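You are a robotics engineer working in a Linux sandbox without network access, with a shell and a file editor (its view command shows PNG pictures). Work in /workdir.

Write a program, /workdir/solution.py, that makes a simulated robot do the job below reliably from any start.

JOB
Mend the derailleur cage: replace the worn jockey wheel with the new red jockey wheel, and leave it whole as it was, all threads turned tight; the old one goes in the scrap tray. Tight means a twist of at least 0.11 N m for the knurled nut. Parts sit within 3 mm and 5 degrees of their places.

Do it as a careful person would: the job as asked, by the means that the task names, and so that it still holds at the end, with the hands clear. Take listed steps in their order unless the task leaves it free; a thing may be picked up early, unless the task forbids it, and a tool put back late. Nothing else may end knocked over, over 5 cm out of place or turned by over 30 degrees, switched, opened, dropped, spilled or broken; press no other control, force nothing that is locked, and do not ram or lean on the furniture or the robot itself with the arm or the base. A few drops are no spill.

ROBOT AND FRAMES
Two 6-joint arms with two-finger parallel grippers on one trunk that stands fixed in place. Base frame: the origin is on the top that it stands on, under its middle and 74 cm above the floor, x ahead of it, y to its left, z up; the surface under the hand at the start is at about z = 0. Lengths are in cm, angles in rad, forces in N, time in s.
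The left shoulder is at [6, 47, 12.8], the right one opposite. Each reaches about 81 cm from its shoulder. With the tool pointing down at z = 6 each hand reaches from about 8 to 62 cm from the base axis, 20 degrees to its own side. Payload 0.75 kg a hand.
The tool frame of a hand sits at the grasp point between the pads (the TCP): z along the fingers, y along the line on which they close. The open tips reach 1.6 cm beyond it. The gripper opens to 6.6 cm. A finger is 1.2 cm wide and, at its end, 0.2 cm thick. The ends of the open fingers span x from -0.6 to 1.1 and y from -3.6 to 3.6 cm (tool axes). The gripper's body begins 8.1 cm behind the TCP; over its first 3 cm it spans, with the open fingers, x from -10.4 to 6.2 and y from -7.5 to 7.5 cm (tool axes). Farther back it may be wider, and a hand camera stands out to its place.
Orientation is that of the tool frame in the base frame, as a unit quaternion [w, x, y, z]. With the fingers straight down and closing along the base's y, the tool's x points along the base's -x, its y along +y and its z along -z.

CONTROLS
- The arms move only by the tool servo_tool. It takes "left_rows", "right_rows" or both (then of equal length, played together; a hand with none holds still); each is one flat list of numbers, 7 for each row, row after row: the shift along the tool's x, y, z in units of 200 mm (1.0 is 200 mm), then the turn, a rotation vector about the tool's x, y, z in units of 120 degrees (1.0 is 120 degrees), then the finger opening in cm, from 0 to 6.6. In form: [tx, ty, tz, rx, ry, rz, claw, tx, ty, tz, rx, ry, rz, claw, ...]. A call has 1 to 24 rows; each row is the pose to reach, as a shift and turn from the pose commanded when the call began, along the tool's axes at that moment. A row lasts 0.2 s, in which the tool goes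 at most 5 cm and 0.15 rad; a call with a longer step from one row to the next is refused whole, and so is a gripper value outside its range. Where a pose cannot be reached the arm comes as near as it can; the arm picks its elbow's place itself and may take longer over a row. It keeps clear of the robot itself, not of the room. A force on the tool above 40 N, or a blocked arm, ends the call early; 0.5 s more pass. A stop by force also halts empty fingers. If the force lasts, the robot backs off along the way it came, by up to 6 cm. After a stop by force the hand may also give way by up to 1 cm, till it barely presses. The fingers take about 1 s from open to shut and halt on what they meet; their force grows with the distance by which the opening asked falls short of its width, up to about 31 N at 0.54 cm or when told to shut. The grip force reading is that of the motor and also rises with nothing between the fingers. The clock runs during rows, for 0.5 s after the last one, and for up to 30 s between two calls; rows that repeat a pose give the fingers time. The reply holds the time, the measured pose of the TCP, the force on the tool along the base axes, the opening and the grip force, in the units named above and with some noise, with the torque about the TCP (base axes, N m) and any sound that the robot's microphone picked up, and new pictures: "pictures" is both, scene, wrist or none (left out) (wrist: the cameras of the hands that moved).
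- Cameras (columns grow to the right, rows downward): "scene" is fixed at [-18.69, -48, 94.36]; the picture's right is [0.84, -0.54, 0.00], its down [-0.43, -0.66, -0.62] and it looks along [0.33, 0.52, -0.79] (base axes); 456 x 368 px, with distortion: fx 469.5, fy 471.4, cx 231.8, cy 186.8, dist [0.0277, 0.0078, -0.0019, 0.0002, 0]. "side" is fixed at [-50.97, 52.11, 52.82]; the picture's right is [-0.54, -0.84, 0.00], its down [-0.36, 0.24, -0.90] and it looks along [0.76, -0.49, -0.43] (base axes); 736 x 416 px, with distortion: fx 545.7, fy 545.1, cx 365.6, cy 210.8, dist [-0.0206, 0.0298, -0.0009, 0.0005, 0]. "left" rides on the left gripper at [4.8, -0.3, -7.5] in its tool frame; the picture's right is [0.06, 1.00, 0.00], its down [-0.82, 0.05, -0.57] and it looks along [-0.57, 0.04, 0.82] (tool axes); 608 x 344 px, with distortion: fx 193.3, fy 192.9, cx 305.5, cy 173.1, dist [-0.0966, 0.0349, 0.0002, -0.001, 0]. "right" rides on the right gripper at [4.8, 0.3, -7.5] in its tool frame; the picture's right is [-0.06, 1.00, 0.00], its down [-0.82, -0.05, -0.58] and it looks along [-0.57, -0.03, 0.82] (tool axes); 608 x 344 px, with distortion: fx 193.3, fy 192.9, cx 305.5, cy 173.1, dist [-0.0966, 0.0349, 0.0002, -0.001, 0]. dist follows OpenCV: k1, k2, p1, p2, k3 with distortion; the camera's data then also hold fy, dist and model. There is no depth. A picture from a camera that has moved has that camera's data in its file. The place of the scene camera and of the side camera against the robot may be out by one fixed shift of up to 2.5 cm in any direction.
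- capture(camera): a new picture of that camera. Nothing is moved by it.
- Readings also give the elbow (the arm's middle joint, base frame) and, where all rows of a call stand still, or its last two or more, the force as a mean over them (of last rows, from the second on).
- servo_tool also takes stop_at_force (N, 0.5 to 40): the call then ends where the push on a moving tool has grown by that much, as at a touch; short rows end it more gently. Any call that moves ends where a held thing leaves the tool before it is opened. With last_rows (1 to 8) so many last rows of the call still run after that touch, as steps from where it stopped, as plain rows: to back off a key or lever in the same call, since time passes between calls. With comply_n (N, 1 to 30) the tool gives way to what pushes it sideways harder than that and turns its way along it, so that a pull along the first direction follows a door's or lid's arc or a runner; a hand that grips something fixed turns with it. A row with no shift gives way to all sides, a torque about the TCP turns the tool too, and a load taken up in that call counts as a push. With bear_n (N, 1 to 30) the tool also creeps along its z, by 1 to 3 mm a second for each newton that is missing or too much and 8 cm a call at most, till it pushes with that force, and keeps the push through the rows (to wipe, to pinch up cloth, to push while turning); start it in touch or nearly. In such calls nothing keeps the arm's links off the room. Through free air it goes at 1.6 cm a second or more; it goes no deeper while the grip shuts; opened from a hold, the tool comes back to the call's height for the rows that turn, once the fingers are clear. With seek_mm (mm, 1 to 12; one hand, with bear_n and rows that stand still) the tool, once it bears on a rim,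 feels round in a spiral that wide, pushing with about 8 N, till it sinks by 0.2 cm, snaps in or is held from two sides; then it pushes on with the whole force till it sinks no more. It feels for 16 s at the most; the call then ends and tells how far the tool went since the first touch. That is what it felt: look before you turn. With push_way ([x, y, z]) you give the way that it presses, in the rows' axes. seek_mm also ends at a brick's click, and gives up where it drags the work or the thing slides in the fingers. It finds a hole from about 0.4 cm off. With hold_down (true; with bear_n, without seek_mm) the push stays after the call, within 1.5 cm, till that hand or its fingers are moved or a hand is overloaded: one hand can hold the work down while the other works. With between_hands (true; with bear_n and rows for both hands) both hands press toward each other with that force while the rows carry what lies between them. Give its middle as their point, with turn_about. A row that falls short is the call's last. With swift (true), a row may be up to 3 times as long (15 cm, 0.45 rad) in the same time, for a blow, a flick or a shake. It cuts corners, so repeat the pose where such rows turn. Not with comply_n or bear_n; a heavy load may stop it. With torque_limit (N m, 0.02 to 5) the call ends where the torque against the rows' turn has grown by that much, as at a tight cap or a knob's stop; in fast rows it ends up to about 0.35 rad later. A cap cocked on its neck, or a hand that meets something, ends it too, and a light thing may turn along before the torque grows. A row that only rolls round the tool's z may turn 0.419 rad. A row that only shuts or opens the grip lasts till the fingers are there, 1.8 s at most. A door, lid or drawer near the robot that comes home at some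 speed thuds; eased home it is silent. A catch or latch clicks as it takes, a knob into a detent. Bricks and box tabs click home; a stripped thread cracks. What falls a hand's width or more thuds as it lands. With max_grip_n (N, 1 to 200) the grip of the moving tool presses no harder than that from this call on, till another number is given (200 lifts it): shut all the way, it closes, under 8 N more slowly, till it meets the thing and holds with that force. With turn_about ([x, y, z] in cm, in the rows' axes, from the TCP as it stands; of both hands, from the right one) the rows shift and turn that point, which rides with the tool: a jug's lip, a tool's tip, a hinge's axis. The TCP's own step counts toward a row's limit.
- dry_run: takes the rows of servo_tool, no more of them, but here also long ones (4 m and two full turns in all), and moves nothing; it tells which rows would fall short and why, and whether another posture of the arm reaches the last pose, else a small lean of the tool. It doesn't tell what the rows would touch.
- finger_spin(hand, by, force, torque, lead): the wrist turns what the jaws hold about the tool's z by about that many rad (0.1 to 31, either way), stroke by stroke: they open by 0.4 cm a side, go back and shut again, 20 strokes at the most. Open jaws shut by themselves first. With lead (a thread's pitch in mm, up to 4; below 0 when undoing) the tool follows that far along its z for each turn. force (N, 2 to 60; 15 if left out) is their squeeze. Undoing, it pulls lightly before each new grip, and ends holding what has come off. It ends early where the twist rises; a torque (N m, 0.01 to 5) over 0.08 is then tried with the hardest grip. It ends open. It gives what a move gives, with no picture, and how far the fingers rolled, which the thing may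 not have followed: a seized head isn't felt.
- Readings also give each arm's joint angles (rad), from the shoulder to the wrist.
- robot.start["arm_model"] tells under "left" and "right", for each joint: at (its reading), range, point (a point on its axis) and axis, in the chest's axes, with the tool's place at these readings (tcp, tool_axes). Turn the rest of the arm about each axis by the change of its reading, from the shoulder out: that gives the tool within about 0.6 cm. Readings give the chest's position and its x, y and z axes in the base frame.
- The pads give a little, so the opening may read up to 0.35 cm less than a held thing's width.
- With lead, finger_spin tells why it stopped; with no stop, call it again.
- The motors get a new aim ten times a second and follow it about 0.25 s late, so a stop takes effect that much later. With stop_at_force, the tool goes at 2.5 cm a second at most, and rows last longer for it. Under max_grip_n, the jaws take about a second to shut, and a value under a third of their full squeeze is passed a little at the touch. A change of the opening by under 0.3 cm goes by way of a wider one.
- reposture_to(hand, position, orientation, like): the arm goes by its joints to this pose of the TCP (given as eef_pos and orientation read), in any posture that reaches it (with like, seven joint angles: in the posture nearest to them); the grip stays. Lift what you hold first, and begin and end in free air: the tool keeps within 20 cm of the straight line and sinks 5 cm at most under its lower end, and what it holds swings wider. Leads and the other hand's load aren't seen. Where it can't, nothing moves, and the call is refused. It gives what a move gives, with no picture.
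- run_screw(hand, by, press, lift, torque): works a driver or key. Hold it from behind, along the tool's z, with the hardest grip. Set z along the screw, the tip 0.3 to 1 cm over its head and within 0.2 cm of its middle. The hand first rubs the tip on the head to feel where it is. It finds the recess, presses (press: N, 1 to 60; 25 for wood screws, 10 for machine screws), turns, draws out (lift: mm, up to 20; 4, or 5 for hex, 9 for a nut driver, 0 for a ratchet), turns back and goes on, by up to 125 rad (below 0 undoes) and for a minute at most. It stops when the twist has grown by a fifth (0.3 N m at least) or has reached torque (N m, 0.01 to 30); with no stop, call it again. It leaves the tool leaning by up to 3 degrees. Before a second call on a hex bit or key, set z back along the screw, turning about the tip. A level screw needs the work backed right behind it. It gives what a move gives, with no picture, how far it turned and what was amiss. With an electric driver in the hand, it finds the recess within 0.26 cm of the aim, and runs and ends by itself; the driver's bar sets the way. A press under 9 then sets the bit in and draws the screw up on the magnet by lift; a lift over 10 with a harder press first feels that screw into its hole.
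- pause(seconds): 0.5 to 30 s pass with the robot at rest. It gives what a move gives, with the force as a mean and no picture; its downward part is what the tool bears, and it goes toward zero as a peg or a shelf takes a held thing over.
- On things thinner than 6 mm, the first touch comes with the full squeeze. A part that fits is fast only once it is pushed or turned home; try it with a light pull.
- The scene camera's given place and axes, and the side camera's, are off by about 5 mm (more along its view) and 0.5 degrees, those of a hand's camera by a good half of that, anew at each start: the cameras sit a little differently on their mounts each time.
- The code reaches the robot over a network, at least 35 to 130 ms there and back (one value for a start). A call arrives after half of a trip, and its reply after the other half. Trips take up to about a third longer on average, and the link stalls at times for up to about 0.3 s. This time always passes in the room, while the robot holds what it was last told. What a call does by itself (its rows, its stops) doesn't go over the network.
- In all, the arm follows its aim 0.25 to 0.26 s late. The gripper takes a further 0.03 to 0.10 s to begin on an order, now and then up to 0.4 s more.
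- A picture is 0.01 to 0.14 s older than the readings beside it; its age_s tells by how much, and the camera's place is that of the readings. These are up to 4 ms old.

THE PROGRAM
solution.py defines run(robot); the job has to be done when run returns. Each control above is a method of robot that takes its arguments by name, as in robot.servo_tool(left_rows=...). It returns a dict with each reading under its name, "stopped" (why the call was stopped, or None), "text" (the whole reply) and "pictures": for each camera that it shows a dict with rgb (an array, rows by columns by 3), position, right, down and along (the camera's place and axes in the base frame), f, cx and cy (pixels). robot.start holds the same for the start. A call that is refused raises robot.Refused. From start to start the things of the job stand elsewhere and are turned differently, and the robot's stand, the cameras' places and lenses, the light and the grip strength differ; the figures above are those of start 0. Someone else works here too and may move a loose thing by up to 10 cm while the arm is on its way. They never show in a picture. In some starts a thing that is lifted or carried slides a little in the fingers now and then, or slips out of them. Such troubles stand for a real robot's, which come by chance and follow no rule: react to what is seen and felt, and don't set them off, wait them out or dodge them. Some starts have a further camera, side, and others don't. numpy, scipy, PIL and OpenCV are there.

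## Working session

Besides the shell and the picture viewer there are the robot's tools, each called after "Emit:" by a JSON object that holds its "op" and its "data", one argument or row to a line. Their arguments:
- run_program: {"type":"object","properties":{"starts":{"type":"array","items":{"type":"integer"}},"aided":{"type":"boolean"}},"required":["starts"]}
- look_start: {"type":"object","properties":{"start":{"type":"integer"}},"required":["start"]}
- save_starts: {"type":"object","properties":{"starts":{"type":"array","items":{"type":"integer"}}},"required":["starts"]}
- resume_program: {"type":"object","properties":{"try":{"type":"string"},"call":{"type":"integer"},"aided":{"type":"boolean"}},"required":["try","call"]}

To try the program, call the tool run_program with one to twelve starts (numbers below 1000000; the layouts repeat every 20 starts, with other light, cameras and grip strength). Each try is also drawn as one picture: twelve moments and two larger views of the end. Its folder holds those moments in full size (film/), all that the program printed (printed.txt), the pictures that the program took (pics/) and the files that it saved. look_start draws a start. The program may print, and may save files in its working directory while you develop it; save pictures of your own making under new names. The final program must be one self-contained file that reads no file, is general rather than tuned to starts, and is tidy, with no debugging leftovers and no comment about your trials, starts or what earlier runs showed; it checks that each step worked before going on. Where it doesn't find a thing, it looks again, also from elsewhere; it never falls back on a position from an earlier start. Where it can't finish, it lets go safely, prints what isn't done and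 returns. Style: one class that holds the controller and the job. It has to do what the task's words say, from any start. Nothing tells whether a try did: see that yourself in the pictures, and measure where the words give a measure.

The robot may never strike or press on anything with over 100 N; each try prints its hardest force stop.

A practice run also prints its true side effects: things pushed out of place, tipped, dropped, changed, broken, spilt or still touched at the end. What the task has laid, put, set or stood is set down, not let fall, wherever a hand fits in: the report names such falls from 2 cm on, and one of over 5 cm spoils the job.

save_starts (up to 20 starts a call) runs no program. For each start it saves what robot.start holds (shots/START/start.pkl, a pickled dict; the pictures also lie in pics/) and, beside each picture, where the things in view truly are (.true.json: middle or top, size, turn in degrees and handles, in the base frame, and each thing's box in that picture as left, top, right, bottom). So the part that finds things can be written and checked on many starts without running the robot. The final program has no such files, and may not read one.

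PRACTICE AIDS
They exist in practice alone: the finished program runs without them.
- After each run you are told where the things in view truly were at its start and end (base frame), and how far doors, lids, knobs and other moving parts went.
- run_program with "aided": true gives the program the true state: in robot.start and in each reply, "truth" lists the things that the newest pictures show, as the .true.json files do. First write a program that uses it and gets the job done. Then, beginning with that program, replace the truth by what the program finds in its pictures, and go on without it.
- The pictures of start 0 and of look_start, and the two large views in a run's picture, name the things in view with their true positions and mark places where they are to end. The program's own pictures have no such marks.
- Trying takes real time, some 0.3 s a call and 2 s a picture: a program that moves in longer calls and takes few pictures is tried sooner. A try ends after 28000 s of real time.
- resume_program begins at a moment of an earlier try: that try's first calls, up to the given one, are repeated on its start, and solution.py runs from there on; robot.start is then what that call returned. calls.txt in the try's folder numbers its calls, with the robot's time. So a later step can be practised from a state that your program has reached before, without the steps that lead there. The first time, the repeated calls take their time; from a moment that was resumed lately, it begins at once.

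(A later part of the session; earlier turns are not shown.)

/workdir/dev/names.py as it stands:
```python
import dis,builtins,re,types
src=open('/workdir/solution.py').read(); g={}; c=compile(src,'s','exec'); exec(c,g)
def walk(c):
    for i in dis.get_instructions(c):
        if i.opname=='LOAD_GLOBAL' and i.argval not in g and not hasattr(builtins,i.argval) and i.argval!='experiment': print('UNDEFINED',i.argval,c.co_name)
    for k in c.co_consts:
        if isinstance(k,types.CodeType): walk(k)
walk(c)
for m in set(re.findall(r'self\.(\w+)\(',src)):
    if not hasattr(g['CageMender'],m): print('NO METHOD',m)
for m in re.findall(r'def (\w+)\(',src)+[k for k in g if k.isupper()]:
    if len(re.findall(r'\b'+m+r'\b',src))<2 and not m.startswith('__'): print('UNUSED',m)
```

```bash
cd /workdir && ls && cat mk.sh && cat src/10_geo.py src/20_vis.py
```

```text
__pycache__
dev
mk.sh
pics
runs
shots
solution.py
src
start0
tools_truth.py
v
#!/bin/bash
# mk.sh [experiment]  -> dev build
cd /workdir; cat src/[1-8]*.py src/90_dev.py ${1:+dev/$1.py} > solution.py; python3 -m py_compile solution.py
python3 dev/names.py
"""Mend a derailleur cage: swap its worn jockey wheel for the new red one.

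Lengths are in cm and poses are 4 x 4 matrices. Unless said otherwise they are
given in the jig frame: its origin is on the table under the middle of the cage,
y runs along the cage and z points up.
"""
from types import SimpleNamespace as Record

import cv2
import numpy as np
from scipy.spatial.transform import Rotation

UP = np.array([0.0, 0.0, 1.0])
JOINTS = [0, 1, 3, 4, 5, 6]
FRICTION = np.array([4.3, 10., 6.5, 0.7, 0.5, 4.5]) * 1e-3  # rad by which a joint trails its aim
SAG = np.array([0, 20 / 45, 9 / 30, 0, 0, 0]) * 1e-3        # rad for each cm of overhang
TIP = 1.63                                                  # finger tips beyond the TCP
OPEN = 6.6
CLEAR = 11.5                                                # TCP height that carries a part over the cage

# Edges of one finger in the tool frame, with y counted from its pad: start, end, free side.
FINGER_EDGES = [
    ([0.80, 0.0, 1.60], [-0.12, 0.0, 1.60], [0, -1, 0]),
    ([-0.15, 0.003, 1.60], [-2.30, 0.599, -4.36], [0, -1, 0]),
    ([0.84, 0.308, 1.49], [1.65, 1.913, -2.36], [0, 1, 0]),
    ([-1.72, 2.502, -4.85], [-1.22, 2.311, -3.68], [0, -1, 0]),
    ([2.505, 1.53, -4.375], [2.555, 2.66, -4.33], [0, 0, 1]),
]

# The gripper's body is a cross as seen from above: points along its bars, in the tool frame.
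BODY = [[x, 0, 0] for x in (-10.4, -8, -5, -2, 3, 6.2)] + [[x, y, 0] for x in (-1, 1) for y in (-7.5, -4, 4, 7.5)]

BOARD_X, BOARD_Y, BOARD_TOP, BOARD_BEVEL = (-4.0, 8.5), (-8.0, 11.5), 1.5, 0.15
SCREW_INSET, SCREW_RADIUS, SCREW_TOP = 1.2, 0.38, 1.53
STUDS = np.array([[0, -4.2, 0], [0, 4.2, 0]])
STUD_TOP, PITCH = 7.75, 0.1
SNUG, TIGHT = 0.08, 0.16  # N m; tight has a margin over the 0.11 asked for
REST_TOP = 1.8
LOOKOUTS = [(4, 20), (4, 5), (8, 30), (14, 10), (-2, 26), (4, -8)]  # places to search from, y towards the arm
TRAY_HALF, TRAY_FLOOR, TRAY_TOP = np.array([5.0, 6.5]), 0.4, 3.0


# ---------------------------------------------------------------- geometry

def turn(vector):
    return Rotation.from_rotvec(vector).as_matrix()


def rotvec(matrix):
    return Rotation.from_matrix(matrix).as_rotvec()


def norm(vector):
    return np.linalg.norm(vector, axis=-1)


def pose(place=(0, 0, 0), axes=np.eye(3)):
    result = np.eye(4)
    result[:3, :3] = Rotation.from_matrix(axes).as_matrix()
    result[:3, 3] = place
    return result


def upright(place, yaw=0.0):
    return pose(place, turn(UP * yaw))


def hanging(place, yaw=0.0):
    """A tool pose with the fingers down; at yaw 0 they close along y."""
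    return upright(place, yaw) @ np.diag([-1.0, 1, -1, 1])


def inv(matrix):
    return np.linalg.inv(matrix)


def carry(frame, points):
    return np.asarray(points, float) @ frame[:3, :3].T + frame[:3, 3]


def gap(start, end):
    """Shift and turn that lead from one pose to another."""
    return np.r_[end[:3, 3] - start[:3, 3], rotvec(end[:3, :3] @ start[:3, :3].T)]


def nudged(frame, step):
    step = np.r_[step, np.zeros(6 - len(step))]
    return pose(frame[:3, 3] + step[:3], turn(step[3:]) @ frame[:3, :3])


def yaw_of(frame):
    return np.arctan2(-frame[0, 1], frame[1, 1])


def wrapped(angle, period=2 * np.pi):
    return (angle + period / 2) % period - period / 2


def beyond_board(points):
    """How far points lie outside the jig's board, seen from above; below zero over it."""
    bounds = np.array([BOARD_X, BOARD_Y])
    return (abs(points[..., :2] - bounds.mean(1)) - np.ptp(bounds, axis=1) / 2).max(-1)


def crossing(lines):
    """The point nearest to some lines, each given by two of its points."""
    across = [np.eye(3) - np.outer(b - a, b - a) / norm(b - a) ** 2 for a, b in lines]
    return np.linalg.solve(sum(across), sum(matrix @ a for matrix, (a, _) in zip(across, lines)))


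def forward(chain, angles):
    """Tool pose and Jacobian of an arm, in the base frame."""
    frame, axes, points = np.eye(4), [], []
    for axis, point, angle in zip(chain.axes, chain.points, angles - chain.angles):
        axes.append(frame[:3, :3] @ axis)
        points.append(carry(frame, point))
        hinge = np.eye(4)
        hinge[:3, :3] = cv2.Rodrigues(axis * angle)[0]
        hinge[:3, 3] = point - hinge[:3, :3] @ point
        frame = frame @ hinge
    tool = frame @ chain.tool
    return tool, np.c_[np.cross(axes, tool[:3, 3] - points), axes].T


def inverse(chain, goal, angles):
    """Joint angles near the given ones that bring the tool to the goal."""
    for _ in range(40):
        tool, jacobian = forward(chain, angles)
        step = np.linalg.solve(jacobian.T @ jacobian + 1e-5 * np.eye(6), jacobian.T @ gap(tool, goal))
        angles = angles + step / max(1.0, norm(step) / 0.4)
        if norm(step) < 1e-3:
            break
    return angles


def sag(chain, angles):
    return SAG * forward(chain, angles)[1][2]


# ---------------------------------------------------------------- pictures

def make_view(picture, camera, gains):
    lens = np.array([[picture["f"], 0, picture["cx"]],
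                     [0, picture.get("fy", picture["f"]), picture["cy"]], [0, 0, 1]])
    return Record(image=(picture["rgb"] * gains).astype(np.float32), camera=camera, lens=lens,
                  dist=np.array(picture.get("dist", np.zeros(5)), float),
                  clear=np.ones(picture["rgb"].shape[:2], np.uint8))


def camera_pose(picture):
    return pose(picture["position"], np.array([picture[key] for key in ("right", "down", "along")]).T)


def project(view, points):
    local = carry(inv(view.camera), points)
    depth = np.maximum(local[..., 2], 0.05)
    x, y = local[..., 0] / depth, local[..., 1] / depth
    k1, k2, p1, p2, k3 = view.dist
    r = np.minimum(x * x + y * y, 4.0)
    bulge = 1 + r * (k1 + r * (k2 + r * k3))
    bent = np.stack([x * bulge + 2 * p1 * x * y + p2 * (r + 2 * x * x),
                     y * bulge + p1 * (r + 2 * y * y) + 2 * p2 * x * y], -1)
    return np.clip(bent * np.diag(view.lens)[:2] + view.lens[:2, 2], -1e4, 1e4)


def in_frame(view, pixels, margin=4):
    return np.all((pixels > margin) & (pixels < np.array(view.image.shape[1::-1]) - 1 - margin), axis=-1)


def sample(image, pixels):
    pixels = pixels.astype(np.float32)
    return cv2.remap(image, pixels[..., 0], pixels[..., 1], cv2.INTER_LINEAR, borderMode=cv2.BORDER_REPLICATE)


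def plan_view(view, centre, reach, cell):
    """The picture laid on the level plane through centre: points, colours, and which are seen."""
    steps = np.arange(-reach, reach + cell / 2, cell)
    x, y = np.meshgrid(steps, steps)
    points = np.stack([x, y, 0 * x], -1) + centre
    pixels = project(view, points)
    return points, sample(view.image, pixels), in_frame(view, pixels, 1) & (sample(view.clear, pixels) > 0)


def warmth(colour):
    return (colour[..., 0] - colour[..., 2]) / (colour.sum(-1) + 30)


def yellowness(colour):
    return (np.minimum(colour[..., 0], colour[..., 1]) - colour[..., 2]) / (colour.sum(-1) + 60)


def redness(colour):
    return (colour[..., 0] - colour[..., 1]) / (colour.sum(-1) + 30)


def is_wood(colour):
    return (warmth(colour) > 0.1) & (yellowness(colour) < 0.17) & (redness(colour) < 0.25)


def board_edge(inside, outside):
    return (warmth(inside) - warmth(outside)) * (warmth(inside) > 0.1) * (warmth(outside) < 0.0)


def screw_edge(inside, outside):
    pale = (abs(warmth(inside)) < 0.09) & (inside.sum(-1) > 0.7 * outside.sum(-1))
    return (warmth(outside) - warmth(inside)) * (warmth(outside) > 0.1) * pale


def black_edge(inside, outside):
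    black = (np.ptp(inside, axis=-1) < 25) & (inside.max(-1) < 110)
    return (outside.sum(-1) - inside.sum(-1)) / (outside.sum(-1) + 30) * black


def straight(start, end, outward, count):
    """A straight edge as points, tangents and outward directions."""
    start, end = np.array(start, float), np.array(end, float)
    points = start + (np.arange(count)[:, None] + 0.5) / count * (end - start)
    return np.stack(np.broadcast_arrays(points, (end - start) / norm(end - start), np.array(outward, float)))


def ring(centre, radius, count=36):
    """A round edge in the same form; a negative radius makes it a hole."""
    angles = np.arange(count) * 2 * np.pi / count
    outward = np.c_[np.cos(angles), np.sin(angles), 0 * angles]
    return np.stack([centre + radius * outward, np.cross(UP, outward), outward])


def silhouette(edge, height, frame, view):
    """The outline of an upright wall: its top edge where it faces away, else its foot."""
    points, tangents, outward = edge @ frame[:3, :3].T
    points = points + frame[:3, 3]
    facing = ((view.camera[:3, 3] - points) * outward).sum(1) > 0
    return np.stack([points - height * facing[:, None] * frame[:3, 2], tangents, outward])


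def board_outline(view):
    (x0, x1), (y0, y1), z = BOARD_X, BOARD_Y, BOARD_TOP - BOARD_BEVEL
    sides = [straight([x, y0, z], [x, y1, z], [way, 0, 0], 60) for x, way in ((x0, -1), (x1, 1))]
    sides += [straight([x0, y, z], [x1, y, z], [0, way, 0], 36) for y, way in ((y0, -1), (y1, 1))]
    screws = [ring([x, y, SCREW_TOP], SCREW_RADIUS, 12)
              for x in (x0 + SCREW_INSET, x1 - SCREW_INSET) for y in (y0 + SCREW_INSET, y1 - SCREW_INSET)]
    return [(silhouette(np.hstack(sides), z, np.eye(4), view), board_edge), (np.hstack(screws), screw_edge)]


def finger_outline(opening):
    one = np.hstack([straight(*edge, int(4 + 3 * norm(np.subtract(*edge[:2])))) for edge in FINGER_EDGES])
    one[0, :, 1] += opening / 2
    return [(np.hstack([one, one * [1, -1, 1]]), black_edge)]


def mask_fingers(view, tool, opening):
    """Mark the pixels behind the fingers as not seen."""
    tip, inner, outer, _, knuckle = np.array(FINGER_EDGES)[:, :2] + [0, opening / 2, 0]
    for side in (-1, 1):
        corners = project(view, carry(tool, np.array([inner[1], tip[1], tip[0], outer[1], knuckle[1]]) * [1, side, 1]))
        beyond = [corners[-1] + [side * 400, 0], corners[0] + [side * 400, 400], corners[0] + [0, 400]]
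        cv2.fillPoly(view.clear, [np.vstack([corners, beyond]).round().astype(np.int32)], 0)


def find_edges(image, pixels, normals, reach, rate):
    """For each pixel, how far along its normal the best rated colour step lies, and its rating."""
    step, half = 0.25, 8
    span = int(reach / step) + 2 * half
    along = np.arange(-span, span + 1) * step
    across = normals[:, ::-1] * [-0.7, 0.7]
    profile = sum(sample(image, (pixels + k * across)[:, None] + along[None, :, None] * normals[:, None])
                  for k in (-1, 0, 1)) / 3

    def shifted(by):
        return profile[:, 2 * half + by:len(along) - 2 * half + by]

    inside, outside, offsets = shifted(-half), shifted(half), along[2 * half:-2 * half]
    change = outside - inside
    change = change / ((change ** 2).sum(-1, keepdims=True) + 1e-6)
    steep = np.clip(((shifted(3) - shifted(-3)) * change).sum(-1), 0, 1)
    rating = np.maximum(rate(inside, outside), 0) * steep * (1 - 0.4 * (offsets / reach) ** 2)
    row, best = np.arange(len(pixels)), rating.argmax(1)
    window = profile[row[:, None], best[:, None] + np.arange(half, 3 * half + 1)]
    share = ((window - inside[row, best][:, None]) * change[row, best][:, None]).sum(-1)
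    return offsets[best] + (0.5 - np.clip(share, 0.2, 0.8)).sum(1) * step / 0.6, rating[row, best]


def fit_outline(view, outline, frame, doubt, reaches):
    """Move an outline, which rides with the frame, onto the picture's edges.

    doubt holds the six standard deviations of the frame's place and turn. The result holds
    the moved frame, the information that the picture gave, and how many points fit.
    """
    edges = np.hstack([edge for edge, _ in outline])
    bounds = np.cumsum([0] + [edge.shape[1] for edge, _ in outline])
    step, prior = np.zeros(6), np.diag(np.asarray(doubt, float) ** -2)

    def drawn(by, offset=0.0):
        return project(view, carry(nudged(frame, by) @ inv(frame), edges[0] + offset))

    for reach in reaches:
        pixels = drawn(step)
        normals = (drawn(step, 0.01 * edges[1]) - pixels)[:, ::-1] * [1, -1]
        normals *= (np.sign((normals * (drawn(step, 0.01 * edges[2]) - pixels)).sum(1))
                    / (norm(normals) + 1e-12))[:, None]
        offsets, ratings = np.hstack([find_edges(view.image, pixels[a:b], normals[a:b], reach, rate)
                                      for (_, rate), a, b in zip(outline, bounds, bounds[1:])])
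        visible = in_frame(view, pixels) & (sample(view.clear, (pixels + 3 * normals)[None])[0] > 0)
        usable = (ratings > 0.05) & visible
        found = pixels + offsets[:, None] * normals
        slopes = np.array([((drawn(step + 1e-4 * axis) - pixels) * normals).sum(1) / 1e-4 for axis in np.eye(6)]).T
        for _ in range(5):
            misses = ((drawn(step) - found) * normals).sum(1)
            weights = usable / (1 + (4 * misses / reach) ** 2) * (2 / reach) ** 2
            information = slopes.T * weights @ slopes
            step -= np.linalg.solve(information + prior, slopes.T @ (weights * misses) + prior @ step)
    fits = usable & (abs(misses) < 1.0)
    return Record(frame=nudged(frame, step), information=information, count=fits.sum(),
                  share=fits.sum() / max(usable.sum(), 1), cover=fits.sum() / max(visible.sum(), 1),
                  drawn=drawn(step), found=found, fits=fits, usable=usable)


def find_board(view, centre):
    """Rough pose of the jig in the view's frame, by matching a wooden rectangle, and the match (up to 1)."""
    cell = 0.5
    points, colours, seen = plan_view(view, np.r_[centre[:2], BOARD_TOP], 45, cell)
    dark = np.ptp(colours, axis=-1) < 0.15 * colours.max(-1) + 5
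    votes = np.where(is_wood(colours), 1, np.where(dark | (warmth(colours) > 0.1), 0, -1)) * seen
    steps = np.arange(-14, 14.1, cell)
    grid = np.stack(np.meshgrid(steps, steps), -1)
    half = np.array([np.ptp(BOARD_X), np.ptp(BOARD_Y)]) / 2
    middle = np.array([np.mean(BOARD_X), np.mean(BOARD_Y), BOARD_TOP])
    best = (-1, None, 0)
    for yaw in np.arange(-np.pi / 2, np.pi / 2, np.pi / 36):
        beyond = (abs(grid @ turn(UP * yaw)[:2, :2]) - half).max(-1)
        inner, outer = beyond < 0, (beyond > 0.5) & (beyond < 2.5)
        match = cv2.filter2D(votes.astype(np.float32), -1, (inner / inner.sum() - outer / outer.sum()) / 2)
        peak = np.unravel_index(match.argmax(), match.shape)
        if match[peak] > best[0]:
            best = (match[peak], points[peak], yaw)

    def brass_seen(jig):
        return sum((yellowness(plan_view(view, carry(jig, stud + 8.2 * UP), 2, 0.2)[1]) > 0.17).mean() ** 0.5
                   for stud in STUDS)

    return max((upright(best[1], best[2] + flip) @ pose(-middle) for flip in (0, np.pi)), key=brass_seen), best[0]
```

```bash
cd /workdir && cat src/25_parts.py src/30_ctl.py
```

```text
# ---------------------------------------------------------------- parts

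def brass(colour):
    return np.clip((yellowness(colour) - 0.11) / 0.08, 0, 1.5)


def green(colour):
    return np.clip((colour[..., 1] - colour[..., ::2].max(-1)) / (colour.sum(-1) + 30) / 0.07, 0, 1.5)


def red(colour):
    return np.clip((redness(colour) - 0.15) / 0.15, 0, 1.5)


def brown(colour):
    return np.clip(warmth(colour) / 0.08, 0, 1.5)


def pale(colour):
    return np.log(colour.min(-1) + 15) / 0.25


def dark(colour):
    return -np.log(colour.max(-1) + 15) / 0.25


def feature(edge, tone, wall=0.0, margin=0.2):
    """An edge of a part's top face: the tone falls across it; wide margins mark a ragged edge."""
    return Record(edge=edge, tone=tone, wall=wall, margin=margin)


def plate_features():
    end = ring(STUDS[1], 1.45, 24)[:, 1:7]
    quarter = np.hstack([straight([0.97, 0, 0], [0.97, 1.9, 0], [1, 0, 0], 4),
                         straight([0.97, 1.9, 0], [1.42, 3.9, 0], [1, 0, 0], 5), end])
    rim = np.hstack([quarter * [x, y, 1] for x in (-1, 1) for y in (-1, 1)])
    return [feature(rim, dark, 0.4)]


def make_part(name, stud):
    """A part on its stud: seat is the height of its foot there, bite that of the finger tips above its foot."""
    origin = np.zeros(3)
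    seat, height, width, bite, features = {
        "nut": (7.12, 1.08, 1.9, 0.3, [feature(ring(origin, 0.92), brass, 1.08)]),
        "cage plate": (6.7, 0.42, 0.62, 0.6, plate_features()),
        "dust cover": (6.23, 0.45, 2.1, 0.15, [feature(ring(origin, 1.05), pale, 0.2),
                                               feature(ring(origin, -0.5, 12), pale)]),
        "bearing seal": (5.83, 0.4, 2.7, 0.09, [feature(ring(origin, 1.35), green, 0.4),
                                                feature(ring(origin, -0.48, 12), green, 0.2)]),
        "worn wheel": (5.02, 0.8, 5.45, 0.1, [feature(ring(origin, 2.3), dark, margin=0.8),
                                              feature(ring(origin, -0.92), brown)]),
        "new wheel": (5.02, 0.8, 5.45, 0.1, [feature(ring(origin, 2.3), red, margin=0.8),
                                             feature(ring(origin, -0.92), red)]),
    }[name]
    return Record(name=name, seat=seat, height=height, width=width, bite=bite, features=features,
                  round=name != "cage plate", stud=stud, mounted=True, frame=pose(stud + seat * UP), yaw=0.0)


def spot_part(view, part, centre, reach):
    """Likely poses of the part's foot on the level of centre, best first."""
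    cell = max(0.07, reach / 160)
    points, colours, seen = plan_view(view, centre + part.height * UP, reach + 6.5, cell)
    border, size = int(6.4 / cell), len(points)
    tones = [np.where(seen, item.tone(colours), np.nan).astype(np.float32) for item in part.features]

    def shifted(image, offset):
        column, row = border + np.round(offset[:2] / cell).astype(int)
        return image[row:row + size - 2 * border, column:column + size - 2 * border]

    def match(yaw):
        total, count = 0, 0
        for item, tone in zip(part.features, tones):
            for point, _, outward in zip(*item.edge @ turn(UP * yaw).T):
                fall = shifted(tone, point - item.margin * outward) - shifted(tone, point + item.margin * outward)
                total, count = total + np.nan_to_num(np.clip(fall, -0.5, 1), nan=0.3), count + 1
        return cv2.GaussianBlur(total / count, (0, 0), 0.07 / cell)

    yaws = np.zeros(1) if part.round else np.arange(-np.pi / 2, np.pi / 2, np.pi / 48)
    matches = np.array([match(yaw) for yaw in yaws])
    best, places, found = matches.max(0), shifted(points, np.zeros(2)) - part.height * UP, []
    while best.max() > 0.5 and len(found) < 5:
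        peak = np.unravel_index(best.argmax(), best.shape)
        found.append(Record(frame=upright(places[peak], yaws[matches.argmax(0)[peak]]), match=best[peak]))
        best[norm(places - places[peak]) < 2] = 0
    return found


def fit_part(view, part, frame, doubt=(0.3, 0.3, 1e-3, 1e-4, 1e-4, 0.1), reaches=(5, 3, 2)):
    outline = [(silhouette(item.edge, item.wall, frame @ pose(part.height * UP), view),
                lambda inside, outside, tone=item.tone: 0.15 * (tone(inside) - tone(outside)))
               for item in part.features if item.margin < 0.5]
    return fit_outline(view, outline, frame, np.r_[doubt[:5], 1e-4 if part.round else doubt[5]], reaches)


class CageMender:
    """Drives both arms through the repair."""

    def __init__(self, robot):
        self.robot = robot
        self.reply = robot.start
        self.right, self.left = self.make_arm("right"), self.make_arm("left")
        self.parts, self.trays = [], []

    # ------------------------------------------------------------ arms

    def make_arm(self, name):
        model = self.reply["arm_model"][name]
        chest = pose(self.reply["chest position"], np.array(self.reply["chest axes"]).T)
        axes = np.array(model["axis"])[JOINTS] @ chest[:3, :3].T
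        chain = Record(angles=np.array(model["at"])[JOINTS], points=carry(chest, model["point"])[JOINTS],
                       axes=axes / norm(axes)[:, None], tool=chest @ pose(model["tcp"], np.array(model["tool_axes"]).T))
        arm = Record(name=name, side=np.sign(chain.points[0, 1]), chain=chain, base=np.eye(4), offsets=np.zeros(6),
                     lag=np.zeros(6), claw=OPEN, sightings=[], load=None, hold=None)
        picture = self.robot.capture(camera=name)["pictures"][name]
        black = picture["rgb"][-30:, np.r_[30:100, -100:-30]].mean((0, 1))
        arm.gains = black.mean() / black
        arm.mount = inv(self.read_tool(arm)) @ camera_pose(picture)
        arm.finger_fits = [Record(frame=arm.mount, information=np.diag(np.repeat([0.4, 0.007], 3) ** -2.0))]
        return arm

    def read(self, arm, key):
        return np.array(self.reply[f"{arm.name}_{key}"], float)

    def read_tool(self, arm):
        axes = Rotation.from_quat(np.roll(self.read(arm, "orientation"), -1)).as_matrix()
        return pose(self.read(arm, "eef_pos"), axes)

    def angles(self, arm):
        return inverse(arm.chain, self.read_tool(arm), self.read(arm, "joint angles")[JOINTS])

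    def tool(self, arm):
        """Where the tool truly is, as far as the calibration knows."""
        return arm.base @ forward(arm.chain, self.angles(arm) + arm.offsets)[0]

    def move(self, arm, goal, claw=None, stride=3.0, rest=1, touching=False, **options):
        """Go straight to the goal, leading each joint by its sag and friction. False if stopped."""
        arm.claw = arm.claw if claw is None else claw
        chain, start, angles = arm.chain, self.tool(arm), self.angles(arm)
        spin = np.r_[0, 0, 0, UP] * (wrapped(yaw_of(goal) - yaw_of(start) - angles[5]) + angles[5])
        way = gap(start, nudged(goal, -spin))
        count = int(max(norm(way[:3]) / stride, (norm(way[3:]) + norm(spin)) / 0.12)) + 1
        aims = [angles + sag(chain, angles) + arm.lag]
        for k in range(1, count + 1):
            stage = nudged(nudged(start, way * k / count), spin * k / count)
            ahead = inverse(chain, inv(arm.base) @ stage, angles + arm.offsets) - arm.offsets
            arm.lag = np.clip(arm.lag + 4 * (ahead - angles), -FRICTION, FRICTION)
            angles = ahead
            aims.append(angles + sag(chain, angles) + arm.lag)
        aims += aims[-1:] * rest
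        for first in range(0, len(aims) - 1, 24):
            origin, *rows = [forward(chain, aim)[0] for aim in aims[first:first + 25]]
            if not self.servo(arm, [gap(np.eye(4), inv(origin) @ row) for row in rows], **options):
                return False
        arm.lag = np.clip(arm.lag + angles - self.angles(arm), *np.outer([-1, 1], FRICTION + 0.06 * touching))
        return True

    def servo(self, arm, steps, **options):
        rows = [float(value) for step in steps for value in (*step[:3] / 20, *step[3:] / np.radians(120), arm.claw)]
        self.reply = self.robot.servo_tool(**{f"{arm.name}_rows": rows}, **options)
        if self.reply["stopped"]:
            arm.lag = np.zeros(6)
        if arm.load and self.read(arm, "gripper_width") < arm.load.width - 0.45:
            part, arm.load = arm.load, None
            part.frame, part.mounted = self.tool(arm) @ arm.hold, False
            part.frame[2, 3] = 0
            raise RuntimeError(f"the {part.name} slipped out of the fingers")
        return not self.reply["stopped"]

    def settle(self, arm, goal, within=0.05, tries=12):
        """Correct the tool's place until it rests on the goal."""
        for _ in range(tries):
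            miss = gap(self.tool(arm), goal)
            if max(norm(miss[:2]), abs(miss[2]), 3 * norm(miss[3:])) < within:
                return True
            if norm(self.read(arm, "contact_force")) > 11 or not self.move(arm, goal):
                break
        return False

    def roll(self, arm, angle, rise=0.0, pace=0.4, **options):
        """Turn the tool about its own axis, anticlockwise as seen from above."""
        shares = np.linspace(0, 1, int(abs(angle) / pace) + 2)[1:, None]
        arm.lag[5] = -np.sign(angle) * FRICTION[5]
        return self.servo(arm, shares * [0, 0, -rise, 0, 0, -angle], **options)

    def fingers(self, arm, claw, **options):
        arm.claw = claw
        self.servo(arm, np.zeros((2, 6)), **options)
        return float(self.read(arm, "gripper_width"))

    # ------------------------------------------------------------ calibration

    def look(self, arm):
        picture = self.robot.capture(camera=arm.name)["pictures"][arm.name]
        view = make_view(picture, self.tool(arm) @ arm.mount, arm.gains)
        mask_fingers(view, self.tool(arm), float(self.read(arm, "gripper_width")))
        return view

    def sight_fingers(self, arm, view):
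        """Learn how the camera sits on the hand from the outline of the empty fingers."""
        own = Record(**{**vars(view), "camera": arm.mount, "clear": np.ones_like(view.clear)})
        outline = finger_outline(float(self.read(arm, "gripper_width")))
        fit = fit_outline(own, outline, arm.mount, np.repeat([0.4, 0.007], 3), (30, 20, 12, 8, 4, 2, 2))
        if fit.count > 60 and fit.share > 0.8:
            arm.finger_fits.append(Record(frame=arm.mount @ inv(fit.frame) @ arm.mount, information=fit.information))

    def sight_board(self, arm, view, reaches=(6, 3, 2)):
        """Fix the camera's pose by the jig's board and refine the calibration with it."""
        for stage in (reaches, (2, 2)):
            fit = fit_outline(view, board_outline(view), view.camera, np.repeat([2.0, 0.1], 3), stage)
            view.camera = view.camera @ inv(fit.frame) @ view.camera
        good = fit.count > 90 and fit.share > 0.8
        if good:
            blur = inv(fit.information + 1e-3 * np.eye(6)) + np.diag(np.repeat([0.015, 0.001], 3) ** 2)
            arm.sightings.append(Record(angles=self.angles(arm), frame=view.camera, information=inv(blur)))
            self.calibrate(arm)
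        view.camera = self.tool(arm) @ arm.mount
        return good

    def calibrate(self, arm):
        """Fit the joints' zero errors, the base's pose and the camera's mount to all sightings."""
        def lever(offset):
            matrix = np.eye(6)
            matrix[:3, 3:] = np.cross(np.eye(3), offset).T
            return matrix

        for _ in range(4):
            level = np.r_[0, 0, arm.base[2, 3], np.cross(UP, arm.base[:3, 2])]
            doubt = np.array([0.05] * 6 + [5, 5, 0.5, 0.02, 0.02, 0.3])
            terms = [(np.eye(18)[:12], -np.r_[arm.offsets, level], np.diag(doubt ** -2))]
            terms += [(np.eye(18)[12:], gap(arm.mount, fit.frame), fit.information) for fit in arm.finger_fits]
            for sighting in arm.sightings:
                tool, jacobian = forward(arm.chain, sighting.angles + arm.offsets)
                tool = arm.base @ tool
                camera = tool @ arm.mount
                slopes = np.c_[lever(camera[:3, 3] - tool[:3, 3]) @ np.kron(np.eye(2), arm.base[:3, :3]) @ jacobian,
                               lever(camera[:3, 3] - arm.base[:3, 3]), np.kron(np.eye(2), tool[:3, :3])]
                terms.append((slopes, gap(camera, sighting.frame), sighting.information))
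            step = np.linalg.solve(sum(slopes.T @ weight @ slopes for slopes, _, weight in terms),
                                   sum(slopes.T @ weight @ miss for slopes, miss, weight in terms))
            arm.offsets = arm.offsets + step[:6]
            arm.base, arm.mount = nudged(arm.base, step[6:12]), nudged(arm.mount, step[12:])
            if norm(step) < 0.1:
                break

    def find_jig(self, arm):
        """Find the jig with this hand's camera; from then on the arm works in the jig frame."""
        arm.base, arm.sightings = np.eye(4), []
        middle = (self.left.chain.points[0] + self.right.chain.points[0]) / 2 * [1, 1, 0] + [8, 0, 0]
        fixed = [make_view(picture, camera_pose(picture), 1.0)
                 for name, picture in self.robot.start["pictures"].items() if name in ("scene", "side")]
        guesses = sorted((find_board(view, middle) for view in fixed), key=lambda guess: -guess[1])
        spots = [jig[:3, 3] for jig, _ in guesses if norm(jig[:3, 3] - middle) < 15]
        for spot in spots + [middle + [0, arm.side * y, 0] for y in (0, 12, -6)]:
            self.move(arm, hanging([max(spot[0], middle[0] - 2), spot[1] + 4 * arm.side, 17]), OPEN, rest=2)
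            view = self.look(arm)
            self.sight_fingers(arm, view)
            arm.base = inv(find_board(view, spot)[0])
            view.camera = self.tool(arm) @ arm.mount
            if self.sight_board(arm, view, (25, 25, 15, 8, 4)):
                return
            arm.base = np.eye(4)
        raise RuntimeError("the derailleur's jig was not found")

    def get_bearings(self, arm):
        """Calibrate an arm by looking at the jig from several sides."""
        self.find_jig(arm)
        for x, y, z, yaw, claw in ((0, 2, 12, 0, 4.5), (0, -4, 12, 0.3, OPEN), (1, 4, 12, -0.8, 3.0), (2, 9, 12, -1.5, OPEN),
                                   (2, 3, 16, -1.5, 4.5), (0, 9, 12, -0.4, OPEN)):
            self.move(arm, hanging([x, arm.side * y, z], arm.side * yaw), claw, rest=3)
            view = self.look(arm)
            self.sight_fingers(arm, view)
            self.sight_board(arm, view, (25, 15, 8, 4))
        if len(arm.sightings) < 4 or len(arm.finger_fits) < 3:
            raise RuntimeError(f"the {arm.name} hand could not be calibrated")
```

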